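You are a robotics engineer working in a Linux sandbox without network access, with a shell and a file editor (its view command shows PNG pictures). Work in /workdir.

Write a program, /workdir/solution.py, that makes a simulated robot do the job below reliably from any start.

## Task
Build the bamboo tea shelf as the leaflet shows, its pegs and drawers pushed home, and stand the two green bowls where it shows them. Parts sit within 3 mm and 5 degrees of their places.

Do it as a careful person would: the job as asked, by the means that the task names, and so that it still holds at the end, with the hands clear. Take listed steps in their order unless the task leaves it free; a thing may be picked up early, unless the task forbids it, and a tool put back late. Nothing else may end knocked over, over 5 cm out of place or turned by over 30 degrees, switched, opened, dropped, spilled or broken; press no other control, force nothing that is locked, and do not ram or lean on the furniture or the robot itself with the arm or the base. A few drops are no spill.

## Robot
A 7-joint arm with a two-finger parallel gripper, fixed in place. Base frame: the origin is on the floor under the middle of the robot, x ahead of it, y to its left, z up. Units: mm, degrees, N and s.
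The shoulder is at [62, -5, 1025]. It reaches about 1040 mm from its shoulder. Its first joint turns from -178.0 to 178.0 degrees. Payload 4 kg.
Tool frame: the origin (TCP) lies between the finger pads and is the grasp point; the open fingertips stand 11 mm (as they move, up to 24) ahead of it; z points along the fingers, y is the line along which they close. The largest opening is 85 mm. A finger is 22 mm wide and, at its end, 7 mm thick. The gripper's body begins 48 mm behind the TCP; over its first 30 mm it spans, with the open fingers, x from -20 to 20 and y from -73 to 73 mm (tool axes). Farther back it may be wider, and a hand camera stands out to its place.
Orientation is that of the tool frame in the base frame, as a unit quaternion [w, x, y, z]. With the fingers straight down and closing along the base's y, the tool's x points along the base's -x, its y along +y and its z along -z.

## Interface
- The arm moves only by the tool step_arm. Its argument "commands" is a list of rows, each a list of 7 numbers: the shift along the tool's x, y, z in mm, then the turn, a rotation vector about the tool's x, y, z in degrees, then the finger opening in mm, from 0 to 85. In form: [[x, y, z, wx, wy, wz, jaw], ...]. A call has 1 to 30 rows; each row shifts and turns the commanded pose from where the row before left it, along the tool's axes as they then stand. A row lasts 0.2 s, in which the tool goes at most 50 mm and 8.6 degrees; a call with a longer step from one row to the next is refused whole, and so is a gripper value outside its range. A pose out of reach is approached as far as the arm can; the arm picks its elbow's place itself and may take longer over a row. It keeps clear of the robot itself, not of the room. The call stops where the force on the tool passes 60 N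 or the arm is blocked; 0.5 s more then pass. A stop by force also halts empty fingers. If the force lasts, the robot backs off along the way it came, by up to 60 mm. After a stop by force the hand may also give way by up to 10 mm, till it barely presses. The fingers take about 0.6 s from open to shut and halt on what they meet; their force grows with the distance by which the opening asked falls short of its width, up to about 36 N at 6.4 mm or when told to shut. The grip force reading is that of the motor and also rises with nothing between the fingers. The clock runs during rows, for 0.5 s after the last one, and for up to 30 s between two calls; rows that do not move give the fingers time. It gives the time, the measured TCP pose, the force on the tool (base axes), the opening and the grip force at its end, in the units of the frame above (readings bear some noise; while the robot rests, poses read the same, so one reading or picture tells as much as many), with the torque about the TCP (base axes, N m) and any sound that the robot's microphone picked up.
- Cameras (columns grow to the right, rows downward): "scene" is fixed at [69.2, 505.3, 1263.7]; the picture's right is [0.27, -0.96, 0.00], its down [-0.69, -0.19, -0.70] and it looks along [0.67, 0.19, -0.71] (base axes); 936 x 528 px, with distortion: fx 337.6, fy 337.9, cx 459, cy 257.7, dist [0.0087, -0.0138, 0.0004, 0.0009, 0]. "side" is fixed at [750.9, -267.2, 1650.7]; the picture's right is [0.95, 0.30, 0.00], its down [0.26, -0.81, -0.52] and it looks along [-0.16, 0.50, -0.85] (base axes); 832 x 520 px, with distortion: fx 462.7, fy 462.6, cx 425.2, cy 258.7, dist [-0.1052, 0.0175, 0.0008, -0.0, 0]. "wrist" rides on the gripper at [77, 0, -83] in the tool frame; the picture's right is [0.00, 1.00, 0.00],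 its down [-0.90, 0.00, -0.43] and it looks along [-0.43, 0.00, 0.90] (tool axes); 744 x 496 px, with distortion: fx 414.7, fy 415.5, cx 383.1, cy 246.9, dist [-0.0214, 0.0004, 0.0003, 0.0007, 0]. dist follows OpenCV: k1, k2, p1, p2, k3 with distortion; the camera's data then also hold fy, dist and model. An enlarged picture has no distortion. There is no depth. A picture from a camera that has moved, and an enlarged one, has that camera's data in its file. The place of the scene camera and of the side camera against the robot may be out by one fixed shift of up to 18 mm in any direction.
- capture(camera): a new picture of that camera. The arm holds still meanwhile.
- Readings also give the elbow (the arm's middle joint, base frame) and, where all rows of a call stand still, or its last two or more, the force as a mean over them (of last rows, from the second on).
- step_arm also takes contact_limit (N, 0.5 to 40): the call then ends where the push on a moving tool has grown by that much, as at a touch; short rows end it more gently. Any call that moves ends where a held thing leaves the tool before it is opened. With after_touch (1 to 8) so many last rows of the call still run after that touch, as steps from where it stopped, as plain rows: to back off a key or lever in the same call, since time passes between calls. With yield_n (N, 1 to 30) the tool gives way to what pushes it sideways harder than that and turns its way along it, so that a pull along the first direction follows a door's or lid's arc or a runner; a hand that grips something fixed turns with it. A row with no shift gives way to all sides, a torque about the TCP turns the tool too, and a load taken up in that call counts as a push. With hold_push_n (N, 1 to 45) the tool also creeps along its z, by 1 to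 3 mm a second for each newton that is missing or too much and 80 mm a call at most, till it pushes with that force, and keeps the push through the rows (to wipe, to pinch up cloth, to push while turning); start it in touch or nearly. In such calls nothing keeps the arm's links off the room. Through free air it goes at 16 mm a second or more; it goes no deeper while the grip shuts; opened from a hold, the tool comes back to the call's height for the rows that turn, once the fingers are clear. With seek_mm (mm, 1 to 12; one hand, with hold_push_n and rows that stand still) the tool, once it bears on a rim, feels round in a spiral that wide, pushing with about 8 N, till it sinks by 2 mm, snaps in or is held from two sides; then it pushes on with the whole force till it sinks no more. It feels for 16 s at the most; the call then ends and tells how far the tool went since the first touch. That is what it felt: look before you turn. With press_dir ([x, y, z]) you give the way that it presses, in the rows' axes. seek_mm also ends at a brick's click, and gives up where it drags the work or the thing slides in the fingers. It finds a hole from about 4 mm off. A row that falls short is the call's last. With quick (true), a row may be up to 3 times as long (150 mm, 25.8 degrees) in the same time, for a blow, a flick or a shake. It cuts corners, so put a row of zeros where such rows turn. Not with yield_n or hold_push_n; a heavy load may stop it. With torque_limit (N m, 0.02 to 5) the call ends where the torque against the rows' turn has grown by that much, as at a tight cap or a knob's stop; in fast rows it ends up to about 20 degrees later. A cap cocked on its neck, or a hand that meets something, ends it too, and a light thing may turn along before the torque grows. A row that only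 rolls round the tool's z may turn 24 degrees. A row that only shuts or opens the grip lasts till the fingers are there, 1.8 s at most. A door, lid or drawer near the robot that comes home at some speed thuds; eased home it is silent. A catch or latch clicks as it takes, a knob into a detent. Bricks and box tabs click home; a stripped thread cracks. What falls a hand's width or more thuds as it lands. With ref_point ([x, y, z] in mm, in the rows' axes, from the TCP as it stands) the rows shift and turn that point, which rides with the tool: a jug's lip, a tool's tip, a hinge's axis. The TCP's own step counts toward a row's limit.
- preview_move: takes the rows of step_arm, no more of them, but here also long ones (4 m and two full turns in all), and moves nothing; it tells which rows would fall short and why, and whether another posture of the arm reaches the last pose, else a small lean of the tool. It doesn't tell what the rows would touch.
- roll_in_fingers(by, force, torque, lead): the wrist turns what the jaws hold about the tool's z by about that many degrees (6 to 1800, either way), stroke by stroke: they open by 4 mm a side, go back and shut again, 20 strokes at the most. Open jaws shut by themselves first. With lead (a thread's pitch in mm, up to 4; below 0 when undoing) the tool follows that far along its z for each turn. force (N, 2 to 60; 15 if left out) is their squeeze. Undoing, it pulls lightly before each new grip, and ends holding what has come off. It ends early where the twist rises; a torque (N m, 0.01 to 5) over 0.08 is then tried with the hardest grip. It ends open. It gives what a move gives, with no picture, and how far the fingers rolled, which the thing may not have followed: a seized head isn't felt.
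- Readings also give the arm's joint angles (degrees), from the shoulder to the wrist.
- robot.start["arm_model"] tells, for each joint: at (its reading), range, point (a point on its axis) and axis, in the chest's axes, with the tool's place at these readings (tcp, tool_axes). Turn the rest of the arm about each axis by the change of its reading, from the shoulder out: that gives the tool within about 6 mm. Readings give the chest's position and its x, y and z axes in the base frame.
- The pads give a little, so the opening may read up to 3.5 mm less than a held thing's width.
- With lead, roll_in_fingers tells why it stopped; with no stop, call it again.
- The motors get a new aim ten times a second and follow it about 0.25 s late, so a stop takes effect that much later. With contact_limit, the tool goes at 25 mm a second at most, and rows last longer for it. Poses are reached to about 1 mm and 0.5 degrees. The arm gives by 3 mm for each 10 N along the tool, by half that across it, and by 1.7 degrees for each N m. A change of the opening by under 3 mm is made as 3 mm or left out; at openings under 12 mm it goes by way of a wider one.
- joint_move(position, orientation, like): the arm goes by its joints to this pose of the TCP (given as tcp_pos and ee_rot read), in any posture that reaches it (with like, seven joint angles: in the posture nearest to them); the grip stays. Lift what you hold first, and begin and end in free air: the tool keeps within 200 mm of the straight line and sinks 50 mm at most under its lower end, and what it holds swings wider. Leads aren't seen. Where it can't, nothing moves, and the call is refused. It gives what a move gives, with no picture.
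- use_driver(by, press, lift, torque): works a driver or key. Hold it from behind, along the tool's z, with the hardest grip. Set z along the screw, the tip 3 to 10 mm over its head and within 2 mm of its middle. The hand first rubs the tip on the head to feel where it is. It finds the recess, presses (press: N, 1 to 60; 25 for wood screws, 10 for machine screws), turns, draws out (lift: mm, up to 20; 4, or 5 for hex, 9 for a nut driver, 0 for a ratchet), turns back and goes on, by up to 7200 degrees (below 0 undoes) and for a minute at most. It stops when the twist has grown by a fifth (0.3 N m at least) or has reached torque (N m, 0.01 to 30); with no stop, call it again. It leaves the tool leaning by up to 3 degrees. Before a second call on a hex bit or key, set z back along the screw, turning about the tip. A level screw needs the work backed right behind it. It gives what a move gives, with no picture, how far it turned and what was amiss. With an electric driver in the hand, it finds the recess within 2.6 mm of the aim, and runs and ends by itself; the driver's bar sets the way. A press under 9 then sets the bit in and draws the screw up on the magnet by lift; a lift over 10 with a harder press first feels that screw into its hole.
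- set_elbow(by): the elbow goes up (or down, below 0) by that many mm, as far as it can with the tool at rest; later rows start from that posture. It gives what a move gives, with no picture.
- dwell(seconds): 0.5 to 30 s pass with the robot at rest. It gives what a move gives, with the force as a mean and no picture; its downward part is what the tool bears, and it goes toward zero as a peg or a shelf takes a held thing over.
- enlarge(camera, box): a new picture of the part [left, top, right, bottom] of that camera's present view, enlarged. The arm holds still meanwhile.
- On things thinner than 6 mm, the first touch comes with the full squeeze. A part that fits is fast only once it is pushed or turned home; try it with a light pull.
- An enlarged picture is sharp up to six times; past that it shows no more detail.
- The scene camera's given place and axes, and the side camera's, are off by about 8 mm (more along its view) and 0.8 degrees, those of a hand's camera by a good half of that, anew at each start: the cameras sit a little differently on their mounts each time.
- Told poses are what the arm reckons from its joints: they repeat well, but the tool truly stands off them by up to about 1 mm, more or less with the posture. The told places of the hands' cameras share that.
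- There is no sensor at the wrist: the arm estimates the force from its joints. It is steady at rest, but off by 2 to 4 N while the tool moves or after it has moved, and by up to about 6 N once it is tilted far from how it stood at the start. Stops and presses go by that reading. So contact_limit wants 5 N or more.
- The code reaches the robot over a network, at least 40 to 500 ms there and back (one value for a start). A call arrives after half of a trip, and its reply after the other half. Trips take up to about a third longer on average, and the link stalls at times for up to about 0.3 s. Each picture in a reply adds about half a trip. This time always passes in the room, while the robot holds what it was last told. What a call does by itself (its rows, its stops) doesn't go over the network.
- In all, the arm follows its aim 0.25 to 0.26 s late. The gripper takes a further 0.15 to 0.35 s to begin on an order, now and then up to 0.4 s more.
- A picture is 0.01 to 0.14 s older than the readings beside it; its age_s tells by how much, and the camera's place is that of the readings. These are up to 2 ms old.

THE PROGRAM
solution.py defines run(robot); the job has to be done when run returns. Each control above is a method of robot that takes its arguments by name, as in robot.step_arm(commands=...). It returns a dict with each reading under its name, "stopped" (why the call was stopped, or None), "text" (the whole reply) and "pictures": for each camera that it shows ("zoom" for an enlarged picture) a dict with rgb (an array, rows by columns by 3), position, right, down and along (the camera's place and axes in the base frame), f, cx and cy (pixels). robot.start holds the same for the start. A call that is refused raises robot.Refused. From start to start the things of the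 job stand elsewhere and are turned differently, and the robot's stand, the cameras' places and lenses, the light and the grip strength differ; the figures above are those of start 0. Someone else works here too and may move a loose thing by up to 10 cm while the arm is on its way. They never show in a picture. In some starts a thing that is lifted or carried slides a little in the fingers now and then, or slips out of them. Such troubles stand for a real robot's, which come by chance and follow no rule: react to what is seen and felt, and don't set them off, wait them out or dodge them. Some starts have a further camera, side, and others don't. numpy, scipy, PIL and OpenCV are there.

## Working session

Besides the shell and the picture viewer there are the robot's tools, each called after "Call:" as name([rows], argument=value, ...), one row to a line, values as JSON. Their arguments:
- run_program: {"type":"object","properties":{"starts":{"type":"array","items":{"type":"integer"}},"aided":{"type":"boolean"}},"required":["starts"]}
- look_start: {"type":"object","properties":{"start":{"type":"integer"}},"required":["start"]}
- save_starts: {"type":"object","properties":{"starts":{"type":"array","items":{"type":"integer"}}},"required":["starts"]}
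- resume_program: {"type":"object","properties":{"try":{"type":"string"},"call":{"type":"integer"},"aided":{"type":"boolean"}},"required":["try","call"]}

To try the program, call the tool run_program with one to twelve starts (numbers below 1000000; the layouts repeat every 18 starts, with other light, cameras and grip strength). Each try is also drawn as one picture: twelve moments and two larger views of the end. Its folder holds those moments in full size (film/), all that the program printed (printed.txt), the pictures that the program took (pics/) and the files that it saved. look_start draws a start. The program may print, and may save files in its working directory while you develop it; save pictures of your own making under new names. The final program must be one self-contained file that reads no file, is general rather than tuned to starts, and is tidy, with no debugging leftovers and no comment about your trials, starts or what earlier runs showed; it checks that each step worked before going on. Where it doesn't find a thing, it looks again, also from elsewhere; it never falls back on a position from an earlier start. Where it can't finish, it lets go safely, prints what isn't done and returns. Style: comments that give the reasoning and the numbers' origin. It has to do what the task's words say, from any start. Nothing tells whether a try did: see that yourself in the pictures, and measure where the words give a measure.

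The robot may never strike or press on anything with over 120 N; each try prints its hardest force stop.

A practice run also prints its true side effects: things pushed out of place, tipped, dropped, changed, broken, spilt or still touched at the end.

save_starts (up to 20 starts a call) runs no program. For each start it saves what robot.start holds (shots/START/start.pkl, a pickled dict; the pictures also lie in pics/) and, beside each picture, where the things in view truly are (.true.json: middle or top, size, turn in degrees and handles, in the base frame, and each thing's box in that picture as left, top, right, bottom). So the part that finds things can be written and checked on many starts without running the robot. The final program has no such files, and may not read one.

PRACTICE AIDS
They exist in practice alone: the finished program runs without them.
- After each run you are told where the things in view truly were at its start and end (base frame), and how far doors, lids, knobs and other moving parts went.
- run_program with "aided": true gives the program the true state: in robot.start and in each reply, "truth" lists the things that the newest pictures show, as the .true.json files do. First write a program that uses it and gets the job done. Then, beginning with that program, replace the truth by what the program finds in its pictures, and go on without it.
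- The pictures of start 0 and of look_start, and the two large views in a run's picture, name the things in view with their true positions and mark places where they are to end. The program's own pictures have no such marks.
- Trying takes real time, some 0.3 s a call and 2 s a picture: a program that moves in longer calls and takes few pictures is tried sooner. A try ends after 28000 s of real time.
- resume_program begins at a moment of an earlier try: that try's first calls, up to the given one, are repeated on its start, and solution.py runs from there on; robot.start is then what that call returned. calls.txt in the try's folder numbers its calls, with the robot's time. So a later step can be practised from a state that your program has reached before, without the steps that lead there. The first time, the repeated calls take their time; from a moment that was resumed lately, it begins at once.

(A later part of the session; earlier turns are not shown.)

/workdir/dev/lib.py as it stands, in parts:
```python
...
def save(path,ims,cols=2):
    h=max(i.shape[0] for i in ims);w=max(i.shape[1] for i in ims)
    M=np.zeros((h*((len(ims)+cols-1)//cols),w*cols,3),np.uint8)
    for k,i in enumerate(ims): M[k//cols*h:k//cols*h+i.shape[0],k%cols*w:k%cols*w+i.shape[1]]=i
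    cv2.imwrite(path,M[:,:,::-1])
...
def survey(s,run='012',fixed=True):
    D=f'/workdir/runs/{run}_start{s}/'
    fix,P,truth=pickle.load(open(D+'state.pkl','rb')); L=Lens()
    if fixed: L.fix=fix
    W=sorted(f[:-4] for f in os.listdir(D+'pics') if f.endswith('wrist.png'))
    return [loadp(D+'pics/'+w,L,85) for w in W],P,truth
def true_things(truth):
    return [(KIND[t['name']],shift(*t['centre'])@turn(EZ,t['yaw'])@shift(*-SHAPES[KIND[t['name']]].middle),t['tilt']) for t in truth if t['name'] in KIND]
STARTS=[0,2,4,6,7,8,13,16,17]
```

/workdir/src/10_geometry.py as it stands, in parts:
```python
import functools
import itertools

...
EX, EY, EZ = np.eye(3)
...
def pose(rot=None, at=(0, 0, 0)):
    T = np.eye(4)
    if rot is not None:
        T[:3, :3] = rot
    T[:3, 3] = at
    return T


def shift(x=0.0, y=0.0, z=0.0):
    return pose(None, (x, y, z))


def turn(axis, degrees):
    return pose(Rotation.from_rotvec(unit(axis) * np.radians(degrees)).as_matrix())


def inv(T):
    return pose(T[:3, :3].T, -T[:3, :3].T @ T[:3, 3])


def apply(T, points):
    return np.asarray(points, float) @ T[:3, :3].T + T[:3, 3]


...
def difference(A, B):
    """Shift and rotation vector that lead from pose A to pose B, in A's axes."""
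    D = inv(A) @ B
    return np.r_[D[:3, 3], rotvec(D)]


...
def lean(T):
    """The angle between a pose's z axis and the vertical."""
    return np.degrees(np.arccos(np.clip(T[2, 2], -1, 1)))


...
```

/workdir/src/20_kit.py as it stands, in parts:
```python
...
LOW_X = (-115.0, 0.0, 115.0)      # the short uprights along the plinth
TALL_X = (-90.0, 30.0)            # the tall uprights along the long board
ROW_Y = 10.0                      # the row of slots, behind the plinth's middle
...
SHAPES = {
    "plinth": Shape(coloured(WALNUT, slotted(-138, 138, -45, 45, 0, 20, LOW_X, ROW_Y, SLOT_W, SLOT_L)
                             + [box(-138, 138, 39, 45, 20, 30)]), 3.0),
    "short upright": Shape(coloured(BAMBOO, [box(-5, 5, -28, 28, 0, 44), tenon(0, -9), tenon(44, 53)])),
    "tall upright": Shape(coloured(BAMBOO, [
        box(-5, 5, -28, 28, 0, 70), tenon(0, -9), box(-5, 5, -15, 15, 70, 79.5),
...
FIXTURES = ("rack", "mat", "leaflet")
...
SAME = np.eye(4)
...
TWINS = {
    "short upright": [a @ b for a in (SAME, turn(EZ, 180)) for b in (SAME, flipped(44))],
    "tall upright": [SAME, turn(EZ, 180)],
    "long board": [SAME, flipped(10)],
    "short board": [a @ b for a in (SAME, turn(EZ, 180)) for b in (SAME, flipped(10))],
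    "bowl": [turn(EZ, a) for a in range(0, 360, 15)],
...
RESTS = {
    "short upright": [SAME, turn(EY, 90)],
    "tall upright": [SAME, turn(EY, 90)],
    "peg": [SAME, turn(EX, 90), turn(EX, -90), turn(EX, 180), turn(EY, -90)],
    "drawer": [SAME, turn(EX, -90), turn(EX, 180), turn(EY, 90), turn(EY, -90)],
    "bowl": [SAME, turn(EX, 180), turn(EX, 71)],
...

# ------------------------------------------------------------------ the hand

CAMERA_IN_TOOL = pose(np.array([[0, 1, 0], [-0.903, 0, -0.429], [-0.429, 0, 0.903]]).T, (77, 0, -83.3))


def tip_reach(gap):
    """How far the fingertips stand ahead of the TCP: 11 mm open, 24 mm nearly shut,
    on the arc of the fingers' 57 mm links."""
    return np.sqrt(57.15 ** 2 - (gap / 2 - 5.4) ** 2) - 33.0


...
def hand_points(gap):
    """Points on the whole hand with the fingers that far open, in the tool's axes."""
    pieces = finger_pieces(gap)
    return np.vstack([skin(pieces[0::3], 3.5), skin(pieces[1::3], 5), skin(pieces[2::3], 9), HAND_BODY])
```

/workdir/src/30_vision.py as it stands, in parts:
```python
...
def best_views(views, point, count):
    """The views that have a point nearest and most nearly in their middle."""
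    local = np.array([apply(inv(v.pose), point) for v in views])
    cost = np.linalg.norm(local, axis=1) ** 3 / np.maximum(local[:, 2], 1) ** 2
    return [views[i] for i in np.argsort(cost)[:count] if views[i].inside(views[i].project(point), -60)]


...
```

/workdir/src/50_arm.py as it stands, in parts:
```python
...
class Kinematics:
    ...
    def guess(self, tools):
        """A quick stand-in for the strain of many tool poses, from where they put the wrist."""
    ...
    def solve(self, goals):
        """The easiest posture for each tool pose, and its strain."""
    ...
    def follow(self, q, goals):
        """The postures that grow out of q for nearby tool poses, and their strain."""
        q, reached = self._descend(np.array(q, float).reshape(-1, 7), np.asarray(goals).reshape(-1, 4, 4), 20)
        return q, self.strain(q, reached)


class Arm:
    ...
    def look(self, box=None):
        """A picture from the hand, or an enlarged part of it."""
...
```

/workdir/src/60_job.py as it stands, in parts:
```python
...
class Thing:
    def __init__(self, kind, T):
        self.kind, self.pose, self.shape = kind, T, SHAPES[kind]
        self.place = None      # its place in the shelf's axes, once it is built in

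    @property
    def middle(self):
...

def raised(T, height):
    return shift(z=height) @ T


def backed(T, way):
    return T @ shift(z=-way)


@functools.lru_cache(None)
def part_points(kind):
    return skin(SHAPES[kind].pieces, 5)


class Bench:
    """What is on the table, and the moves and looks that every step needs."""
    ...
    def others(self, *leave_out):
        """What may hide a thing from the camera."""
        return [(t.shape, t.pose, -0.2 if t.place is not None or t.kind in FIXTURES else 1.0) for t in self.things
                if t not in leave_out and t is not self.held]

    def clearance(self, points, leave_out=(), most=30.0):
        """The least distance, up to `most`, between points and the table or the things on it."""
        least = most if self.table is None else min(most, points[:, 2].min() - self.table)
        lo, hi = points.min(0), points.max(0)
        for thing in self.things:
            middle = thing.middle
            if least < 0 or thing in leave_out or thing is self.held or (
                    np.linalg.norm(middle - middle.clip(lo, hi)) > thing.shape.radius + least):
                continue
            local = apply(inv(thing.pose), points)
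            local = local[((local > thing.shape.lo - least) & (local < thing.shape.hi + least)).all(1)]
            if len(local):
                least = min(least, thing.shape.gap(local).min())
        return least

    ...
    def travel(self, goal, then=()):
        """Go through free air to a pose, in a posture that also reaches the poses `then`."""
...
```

```bash
cd /workdir; python3 - <<'E'
p='src/20_kit.py'; s=open(p).read()
s=s.replace('''

# ------------------------------------------------------------------ the hand
''','''
# Where a part can be set down to be taken anew: the parts of the grey boards that are flat.
SPOTS = {"rack": [(x, y) for x in (-65, 0, 65) for y in (-84, 92)], "mat": [(75, y) for y in (-80, 0, 80)]}


class Step:
    """A part's place in the shelf's axes and its way into it.

    way: the direction in which it goes home, in its own axes.
    engage: how far from home it first meets the parts of the kinds `base`.
    short: how far from home the fingers let go of it; it is pushed from there.
    """

    def __init__(self, kind, place, base, engage, way=-EZ, short=0.0):
        self.kind, self.place, self.base = kind, place, base
        self.engage, self.way, self.short = engage, way, short
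        self.level = way[2] == 0

    def out(self, by):
        return shift(*(-by * self.way))


# The leaflet's steps 2 to 8; in step 1 the plinth stays where it lies.
STEPS = (
    [Step("short upright", shift(x, ROW_Y, 20), ["plinth"], 9) for x in LOW_X]
    + [Step("long board", shift(0, ROW_Y, 64), ["short upright"], 9)]
    + [Step("tall upright", shift(x, ROW_Y, 74), ["long board"], 9) for x in TALL_X]
    + [Step("short board", shift(-30, ROW_Y, 144), ["tall upright"], 30)]
    + [Step("peg", shift(x, ROW_Y, 154) @ turn(EZ, yaw), ["tall upright", "short board"], 32, EX, 2)
       for x, yaw in ((-95, 0), (35, 180))]
    + [Step("drawer", shift(x, ROW_Y, 20), ["short upright", "long board"], 56, EY, 33) for x in (-57.5, 57.5)]
    + [Step("bowl", shift(x, ROW_Y, z), ["plinth"], 0) for x, z in ((88, 74), (-30, 154))])


# ------------------------------------------------------------------ the hand
''')
s+='''

# Where the pads may bear on a part: the point between them, the axis along which they close, the width
# there, how far the fingertips may reach past the point (the best first), and a cost against other pinches.
PINCHES = {
    "short upright": [((0, 0, 32), EY, 56, (12, 3, -2, -6), 0)],
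    "tall upright": [((0, 0, 58), EY, 56, (12, 3, -2, -6), 0)],
    "long board": [((0, 0, 5), EY, 56, (4, 1), 0)],
    "short board": [((0, 0, 5), EY, 56, (8, 4, 1), 0)],
    "peg": [((-12, 0, 8.5), EY, 16, (6.5, 3.5, 0), 0), ((-7.5, 0, 8.5), EY, 16, (5, 2, -2), 0.5),
            ((-7.5, 0, 8.5), EZ, 17, (5, 2, -2), 0.5)],
    "drawer": [((0, -42, 22.5), EX, 14, (9, 6), 0.5)]
    + [((x, -25.5, 34), EY, 5, (10, 5), 0) for x in (-28, 28)]
    + [((x, -9, 34), EX, 3.5, (10, 5), 0.2) for x in (-49.75, 49.75)]
    + [((x, 0, 28), EY, 56, (12, 4), 0.2) for x in (-22, 22)],
    "bowl": [((0, 0, 30), EY, 49.5, (12, 8), 0)],
}


class Grip:
    """A pose of the tool in a part's axes, with the part's width between the pads."""

    def __init__(self, kind, tool, width, cost):
        self.kind, self.tool, self.width, self.cost = kind, tool, width, cost
        self.opening = width + 17

    @functools.cached_property
    def fits(self):
        """Whether only the pads touch the part, and the open hand gets on and off it."""
        def room(way, gap):
            return SHAPES[self.kind].gap(apply(backed(self.tool, way), hand_points(round(gap)))).min()
        return room(0, self.width + 3) > 0.5 and all(room(way, self.opening) > 1.5 for way in (0, 12, 25))


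@functools.lru_cache(None)
def grips(kind):
    """Every pinch from every side, ten degrees apart, with the camera one way round or the other."""
    found = []
    for point, axis, width, depths, cost in PINCHES[kind]:
        for angle, y, (rank, depth) in itertools.product(range(0, 360, 10), (axis, -axis), enumerate(depths)):
            z = apply(turn(axis, angle), np.roll(axis, 1))
            tool = pose(np.c_[np.cross(y, z), y, z], point + z * (depth - tip_reach(width)))
            found.append(Grip(kind, tool, width, cost + 0.5 * rank))
    return found
'''
open(p,'w').write(s)

p='src/10_geometry.py'; s=open(p).read()
s=s.replace('''def inv(T):''','''def raised(T, height):
    return shift(z=height) @ T


def backed(T, way):
    return T @ shift(z=-way)


def inv(T):''')
open(p,'w').write(s)

p='src/60_job.py'; s=open(p).read()
s=s.replace('''def raised(T, height):
    return shift(z=height) @ T


def backed(T, way):
    return T @ shift(z=-way)


''','')
s=s.replace('''        self.place = None      # its place in the shelf's axes, once it is built in
''','''        self.place = None      # its place in the shelf's axes, once it is built in
        self.lost = False      # it is not where `pose` says
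''')
s=s.replace("if t not in leave_out and t is not self.held]","if t not in leave_out and t is not self.held and not t.lost]")
s=s.replace("if least < 0 or thing in leave_out or thing is self.held or (","if least < 0 or thing in leave_out or thing is self.held or thing.lost or (")
s+='''
    def open_to(self, tool):
        """Whether the hand, with what it holds, can stand at a pose to take a picture."""
        if self.held and self.clearance(apply(tool @ self.in_hand, part_points(self.held.kind))) < 15:
            return False
        return self.room(tool, self.arm.gap) > 15 and self.arm.kinematics.solve([tool])[1][0] < 3

    def looks(self, tools, count):
        """Pictures from the first `count` of some tool poses that the hand can get to."""
        views = []
        for tool in tools:
            if len(views) < count and self.open_to(tool):
                self.travel(tool)
                views.append(self.arm.look())
        return views


# ------------------------------------------------------------------ choosing a grip

Plan = collections.namedtuple("Plan", "cost grip start goal")


class Planner:
    """Finds grips that work at both ends of a part's way, if need be by way of places to set it down."""

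    def __init__(self, bench, thing):
        self.bench, self.thing, self.kinematics = bench, thing, bench.arm.kinematics

    def _rough(self, poses):
        """A lower bound of the cost of each grip at each pose of the part: the hand's lean, and the reach."""
        tools = np.array([g.tool for g in grips(self.thing.kind)])
        tools = (np.array(poses)[None] @ tools[:, None]).reshape(-1, 4, 4)
        leaning = np.degrees(np.arccos(np.clip(-tools[:, 2, 2], -1, 1)))
        cost = np.where(leaning < 66, (leaning / 40) ** 2 + self.kinematics.guess(tools), np.inf)
        return cost.reshape(-1, len(poses))

    def _exact(self, grip, end, approach):
        """What tight room and a strained posture add, with the part coming by `approach` to `end`."""
        tools = [end @ a @ grip.tool for a in approach or [inv(end) @ raised(end, 40), SAME]]
        room = 4.0
        for tool, gap in [(backed(tools[-1], way), grip.opening) for way in (0, 30, 80)] + [(t, grip.width) for t in tools]:
            room = min(room, self.bench.room(tool, gap, self.thing))
            if room < 0.7:
                return np.inf
        joints, strain = self.kinematics.solve([tools[-1]])
        if np.isfinite(strain[0]):
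            strain = self.kinematics.follow([joints[0]] * 3, [tools[0], tools[-1], backed(tools[-1], 80)])[1]
        return strain.max() + (4 - room) / 6

    def _direct(self, starts, goals, approach):
        """Plans from each of the starts to one of the goals, the easiest first; few are worked out in full."""
        options = grips(self.thing.kind)
        ends = [(starts, self._rough(starts), None, set()), (goals, self._rough(goals), approach, set())]
        own = np.array([g.cost for g in options], float)
        for _ in range(1500):
            total = own + ends[0][1].min(1) + ends[1][1].min(1)
            g = total.argmin()
            if total[g] > 9:
                return
            if not options[g].fits:
                own[g] = np.inf
                continue
            best = [cost[g].argmin() for _, cost, _, _ in ends]
            for (poses, cost, way, done), i in zip(ends, best):
                if (g, i) not in done:
                    done.add((g, i))
                    cost[g, i] += self._exact(options[g], poses[i], way)
                    break
            else:
                yield Plan(total[g], options[g], starts[best[0]], goals[best[1]])
                ends[0][1][:, best[0]] = np.inf

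    def _twins(self, T):
        return [T @ twin for twin in TWINS.get(self.thing.kind, [SAME])]

    def _stages(self, rest):
        """The poses in which the part could be set down, lying that way, clear of other things."""
        bench, shape, poses = self.bench, self.thing.shape, []
        lying = rest @ shift(*-shape.middle)
        lying = raised(lying, -apply(lying, shape.corners)[:, 2].min())
        for mat in bench.things:
            for (x, y), yaw in itertools.product(SPOTS.get(mat.kind, ()), range(0, 360, 30)):
                T = mat.pose @ shift(x, y, 8) @ turn(EZ, yaw) @ lying
                if bench.clearance(apply(T, part_points(self.thing.kind)), (self.thing, mat)) > 20:
                    poses.append(T)
        return poses

    def _via(self, goals, approach, stops):
        if not stops:
            return next(self._direct(self._twins(self.thing.pose), goals, approach), None)
        for rest in STAGE_RESTS.get(self.thing.kind, [SAME]):
            stages = self._stages(rest)
            for last in itertools.islice(self._direct(stages, goals, approach), 6) if stages else ():
                first = self._via(self._twins(last.start), None, stops - 1)
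                if first:
                    return first._replace(cost=first.cost + last.cost + 1)

    def plan(self, goal, approach):
        """The next leg of the part's way, and whether it is the last."""
        goals = self._twins(goal)
        direct = self._via(goals, approach, 0)
        # A grip that costs more than this is so awkward that two easy ones may be better.
        staged = None if direct and direct.cost < 4 else self._via(goals, approach, 1)
        if direct and not (staged and staged.cost < direct.cost):
            return direct, True
        return staged or self._via(goals, approach, 2), False
'''
open(p,'w').write(s)
p='src/10_geometry.py'; s=open(p).read()
s=s.replace("import functools\n","import collections\nimport functools\n")
open(p,'w').write(s)
p='src/20_kit.py'; s=open(p).read()
s=s.replace('''# Where a part can be set down''','''# Of these, the ways in which it stands firmly enough to be set down.
STAGE_RESTS = {**RESTS, "short upright": [turn(EY, 90)], "tall upright": [turn(EY, 90)]}

# Where a part can be set down''')
open(p,'w').write(s)
E
cat > dev/t_plan.py <<'E'
exec(open('/workdir/dev/lib.py').read())
import time
class R: pass
def scene(s):
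    r=R(); r.start=pickle.load(open(f'/workdir/shots/{s}/start.pkl','rb'))
    fix,P,truth=pickle.load(open(f'/workdir/runs/012_start{s}/state.pkl','rb'))
    B=Bench(r); B.table=730.0
    for k,T,tilt in true_things(truth):
        if tilt>3: T=raised(T,0)
        B.things.append(Thing(k,T))
    for t in truth:
        T=shift(*t['centre'])@turn(EZ,t['yaw'])
        if t['name']=='shelf leaflet': B.things.append(Thing('leaflet',T@shift(0,-t['size'][1]/2,-t['size'][2]/2)))
        if 'parts board' in t['name']:
            T[2,3]=730; B.things.append(Thing('mat' if 'second' in t['name'] else 'rack',T))
    return B
def approach(step):
    if not step.level: return [step.out(step.engage+15),SAME]
    return [shift(z=30)@step.out(step.engage+6),shift(z=.7)@step.out(step.engage+6),shift(z=.7)@step.out(step.short)]
def show(p):
    g=p.grip; return f"c{p.cost:.1f} w{g.width:.0f} at{np.round(g.tool[:3,3]).astype(int).tolist()} lean{180-lean(p.start@g.tool):.0f}/{180-lean(p.goal@g.tool):.0f} cam{np.round(g.tool[:3,0],1).tolist()}"
if __name__=='__main__':
  for s in ([int(a) for a in sys.argv[1:]] or STARTS):
    B=scene(s); pl=[t for t in B.things if t.kind=='plinth'][0]; pl.place=SAME
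    print('start',s,[t.kind for t in B.things if t.kind in FIXTURES])
    for st in STEPS:
        t0=time.time(); th=[t for t in B.things if t.kind==st.kind and t.place is None][0]
        out=[]
        for k in range(3):
            p,last=Planner(B,th).plan(pl.pose@st.place,approach(st))
            out.append(show(p) if p else 'NONE')
            if last or not p: break
            th.pose=p.goal
        if len(sys.argv)>1 or st.kind in('drawer',) or 'NONE' in out or len(out)>1 or p.cost>2: print('  ',st.kind,' -> '.join(out),f'{time.time()-t0:.0f}s')
        th.pose=pl.pose@st.place; th.place=st.place
E
python3 dev/t_plan.py 0
```

```text
start 0 ['mat', 'rack', 'leaflet']
   short upright c0.0 w56 at[0, 0, 39] lean0/0 cam[1.0, -0.0, 0.0] 0s
   short upright c0.0 w56 at[0, 0, 39] lean0/0 cam[-1.0, 0.0, -0.0] 0s
   short upright c0.0 w56 at[0, 0, 39] lean0/0 cam[1.0, -0.0, 0.0] 0s
   long board c0.5 w56 at[0, 0, 23] lean0/0 cam[1.0, -0.0, 0.0] 1s
   tall upright c0.0 w56 at[0, 0, 65] lean0/0 cam[-1.0, 0.0, -0.0] 0s
   tall upright c0.0 w56 at[0, 0, 65] lean0/0 cam[-1.0, 0.0, -0.0] 0s
   short board c0.0 w56 at[0, 0, 16] lean0/0 cam[-1.0, 0.0, -0.0] 0s
   peg c0.6 w16 at[-12, 0, 26] lean0/0 cam[-1.0, 0.0, -0.0] 0s
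   peg c0.6 w16 at[-12, 0, 26] lean0/0 cam[-1.0, 0.0, -0.0] 0s
   drawer c0.9 w14 at[0, -42, 38] lean0/0 cam[0.0, -1.0, 0.0] 1s
   drawer NONE 0s
   bowl c0.6 w50 at[3, 0, 38] lean20/20 cam[-0.9, 0.0, 0.3] 1s
   bowl c0.1 w50 at[-2, 0, 39] lean10/10 cam[1.0, -0.0, 0.2] 1s
```

```bash
cd /workdir; sed -i 's/if bench.clearance(apply(T, part_points(self.thing.kind)), (self.thing, mat)) > 20:/if bench.clearance(apply(raised(T, 13), part_points(self.thing.kind)), (self.thing, mat)) > 20:/' src/60_job.py; python3 dev/t_plan.py
```

```text
Still running in the background as job /tmp/bash_jobs.1000/e48fb7ddd5b9 (pid 2622).
```

```bash
cd /workdir; kill -- -$(cat /tmp/bash_jobs.1000/e48fb7ddd5b9/pid); cat /tmp/bash_jobs.1000/e48fb7ddd5b9/stdout; cat > /tmp/p.py <<'E'
__name__='x'
exec(open('/workdir/dev/t_plan.py').read())
B=scene(0); pl=[t for t in B.things if t.kind=='plinth'][0]; pl.place=SAME
for st in STEPS[:10]:
    th=[t for t in B.things if t.kind==st.kind and t.place is None][0]; th.pose=pl.pose@st.place; th.place=st.place
st=STEPS[10]; th=[t for t in B.things if t.kind==st.kind and t.place is None][0]; print(th.pose)
P=Planner(B,th)
t0=time.time(); S=P._stages(SAME); print(len(S),time.time()-t0)
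t0=time.time(); R_=P._rough(S); print(R_.shape,time.time()-t0)
t0=time.time(); print(next(P._direct([th.pose],[pl.pose@st.place],approach(st)),None),time.time()-t0)
t0=time.time()
for p in itertools.islice(P._direct(S,[pl.pose@st.place],approach(st)),4):
    print(show(p),time.time()-t0,flush=True)
    q=next(P._direct([th.pose],[p.start],None),None); print('   ',q and show(q),time.time()-t0,flush=True)
E
timeout 200 python3 /tmp/p.py
```

```text
[[ -0.73  -0.68   0.   875.2 ]
 [  0.68  -0.73   0.   165.78]
 [  0.     0.     1.   732.5 ]
 [  0.     0.     0.     1.  ]]
76 0.05598902702331543
(1008, 76) 0.06904816627502441
None 0.0013709068298339844
```

```bash
cd /workdir; python3 - <<'E'
p='src/60_job.py'; s=open(p).read()
s=s.replace("        return strain.max() + (4 - room) / 6\n","        return max(0, strain.max() - self.kinematics.guess(tools[-1][None])[0]) + (4 - room) / 6\n")
s=s.replace('''            for (poses, cost, way, done), i in zip(ends, best):
                if (g, i) not in done:
                    done.add((g, i))
                    cost[g, i] += self._exact(options[g], poses[i], way)
                    break
''','''            for (poses, cost, way, done), i in sorted(zip(ends, best), key=lambda end: len(end[0][0])):
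                if (g, i) not in done:
                    done.add((g, i))
                    # The bonus ends the search once a plan is nearly as good as any can be.
                    cost[g, i] += self._exact(options[g], poses[i], way) - 0.15
                    break
''')
open(p,'w').write(s)
E
timeout 200 python3 /tmp/p.py
```

```text
[[ -0.73  -0.68   0.   875.2 ]
 [  0.68  -0.73   0.   165.78]
 [  0.     0.     1.   732.5 ]
 [  0.     0.     0.     1.  ]]
76 0.057970523834228516
(1008, 76) 0.07154703140258789
None 0.0010943412780761719
c0.3 w4 at[50, -9, 48] lean0/0 cam[0.0, 1.0, -0.0] 0.5558183193206787
    None 0.5568559169769287
c0.3 w4 at[50, -9, 48] lean0/0 cam[0.0, 1.0, -0.0] 0.5924124717712402
    c1.6 w4 at[50, 1, 50] lean30/30 cam[0.0, -0.9, 0.5] 0.6817531585693359
c0.3 w4 at[50, -9, 48] lean0/0 cam[0.0, 1.0, -0.0] 0.7164528369903564
    c1.6 w4 at[50, 1, 50] lean30/30 cam[0.0, -0.9, 0.5] 0.8143877983093262
c0.3 w4 at[50, -9, 48] lean0/0 cam[0.0, 1.0, -0.0] 0.8587450981140137
    c1.6 w4 at[50, 1, 50] lean30/30 cam[0.0, -0.9, 0.5] 0.9337368011474609
```

```bash
cd /workdir; timeout 500 python3 -u dev/t_plan.py
```

```text
start 0 ['mat', 'rack', 'leaflet']
   drawer c0.5 w14 at[0, -42, 38] lean0/0 cam[0.0, -1.0, 0.0] 2s
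   drawer c3.0 w4 at[50, 1, 50] lean30/30 cam[0.0, -0.9, 0.5] -> c0.3 w4 at[50, -9, 48] lean0/0 cam[0.0, 1.0, -0.0] 2s
start 2 ['rack', 'leaflet', 'mat']
   drawer c0.9 w14 at[0, -42, 38] lean0/0 cam[0.0, -1.0, 0.0] 3s
   drawer c2.5 w14 at[0, -51, 38] lean30/30 cam[-0.0, 0.9, 0.5] 0s
start 4 ['mat', 'leaflet', 'rack']
   peg c2.9 w16 at[-3, 0, 34] lean10/10 cam[1.0, 0.0, -0.2] -> c0.3 w16 at[-12, 0, 26] lean0/0 cam[1.0, -0.0, 0.0] 7s
   drawer c0.2 w14 at[0, -42, 38] lean0/0 cam[0.0, -1.0, 0.0] 1s
   drawer c1.9 w4 at[50, -6, 53] lean10/10 cam[0.0, -1.0, 0.2] -> c0.3 w4 at[50, -9, 48] lean0/0 cam[0.0, 1.0, -0.0] 4s
start 6 ['rack', 'mat', 'leaflet']
   drawer c1.3 w14 at[0, -42, 38] lean0/0 cam[0.0, -1.0, 0.0] 2s
   drawer c2.0 w14 at[0, -51, 38] lean30/30 cam[-0.0, 0.9, 0.5] 0s
start 7 ['mat', 'rack', 'leaflet']
   drawer c2.1 w4 at[-50, -6, 53] lean10/10 cam[0.0, -1.0, 0.2] -> c0.4 w14 at[0, -42, 38] lean0/0 cam[0.0, -1.0, 0.0] 5s
   drawer c5.4 w4 at[50, 1, 50] lean30/30 cam[0.0, 0.9, -0.5] -> c0.3 w4 at[50, -9, 48] lean0/0 cam[0.0, 1.0, -0.0] 1s
start 8 ['mat', 'rack', 'leaflet']
   short board NONE 24s
   drawer c2.2 w56 at[-23, 0, 35] lean10/10 cam[1.0, -0.0, 0.2] -> c1.2 w14 at[0, -42, 38] lean0/0 cam[0.0, -1.0, 0.0] 7s
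   drawer c2.2 w5 at[-35, -26, 46] lean30/30 cam[0.9, -0.0, 0.5] -> c0.3 w4 at[50, -9, 48] lean0/0 cam[0.0, 1.0, -0.0] 2s
start 13 ['rack', 'leaflet', 'mat']
   drawer c1.8 w4 at[50, -6, 53] lean10/10 cam[0.0, -1.0, 0.2] -> c0.2 w14 at[0, -42, 38] lean0/0 cam[0.0, -1.0, 0.0] 3s
   drawer c3.4 w4 at[50, 1, 50] lean30/30 cam[0.0, 0.9, -0.5] -> c0.3 w4 at[50, -9, 48] lean0/0 cam[0.0, 1.0, -0.0] 2s
start 16 ['rack', 'leaflet', 'mat']
   peg c3.6 w16 at[-8, 0, 35] lean0/0 cam[-1.0, 0.0, -0.0] -> c0.3 w16 at[-12, 0, 26] lean0/0 cam[1.0, -0.0, 0.0] 5s
   drawer c1.5 w14 at[0, -42, 38] lean0/0 cam[0.0, -1.0, 0.0] 4s
   drawer c0.3 w4 at[50, -9, 48] lean0/0 cam[0.0, 1.0, -0.0] 1s
start 17 ['rack', 'mat', 'leaflet']
   drawer c2.3 w14 at[0, -42, 38] lean0/0 cam[0.0, -1.0, 0.0] 3s
   drawer c1.5 w5 at[33, -26, 47] lean20/20 cam[-0.9, 0.0, 0.3] -> c0.3 w4 at[50, -9, 48] lean0/0 cam[0.0, 1.0, -0.0] 3s
```

```bash
cd /workdir; cat > /tmp/p.py <<'E'
__name__='x'
exec(open('/workdir/dev/t_plan.py').read())
B=scene(8)
th=[t for t in B.things if t.kind=='short board'][0]
for t in B.things:
    d=difference(th.pose,t.pose)
    if np.linalg.norm(d[:3])<250: print(t.kind,d)
V,P,truth=survey(8)
save('/tmp/a.png',[v.rgb for v in best_views(V[1:11],th.middle,2)],2)
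E
timeout 200 python3 /tmp/p.py
```

```text
long board [45.2 87.9  0.   0.   0.   0. ]
short board [0. 0. 0. 0. 0. 0.]
drawer [-47.78 -79.29  -8.5    0.     0.     8.  ]
drawer [160.29 -93.67  -8.5    0.     0.   -27.  ]
mat [ 44.41  -4.1  -16.     0.     0.   -90.  ]
```

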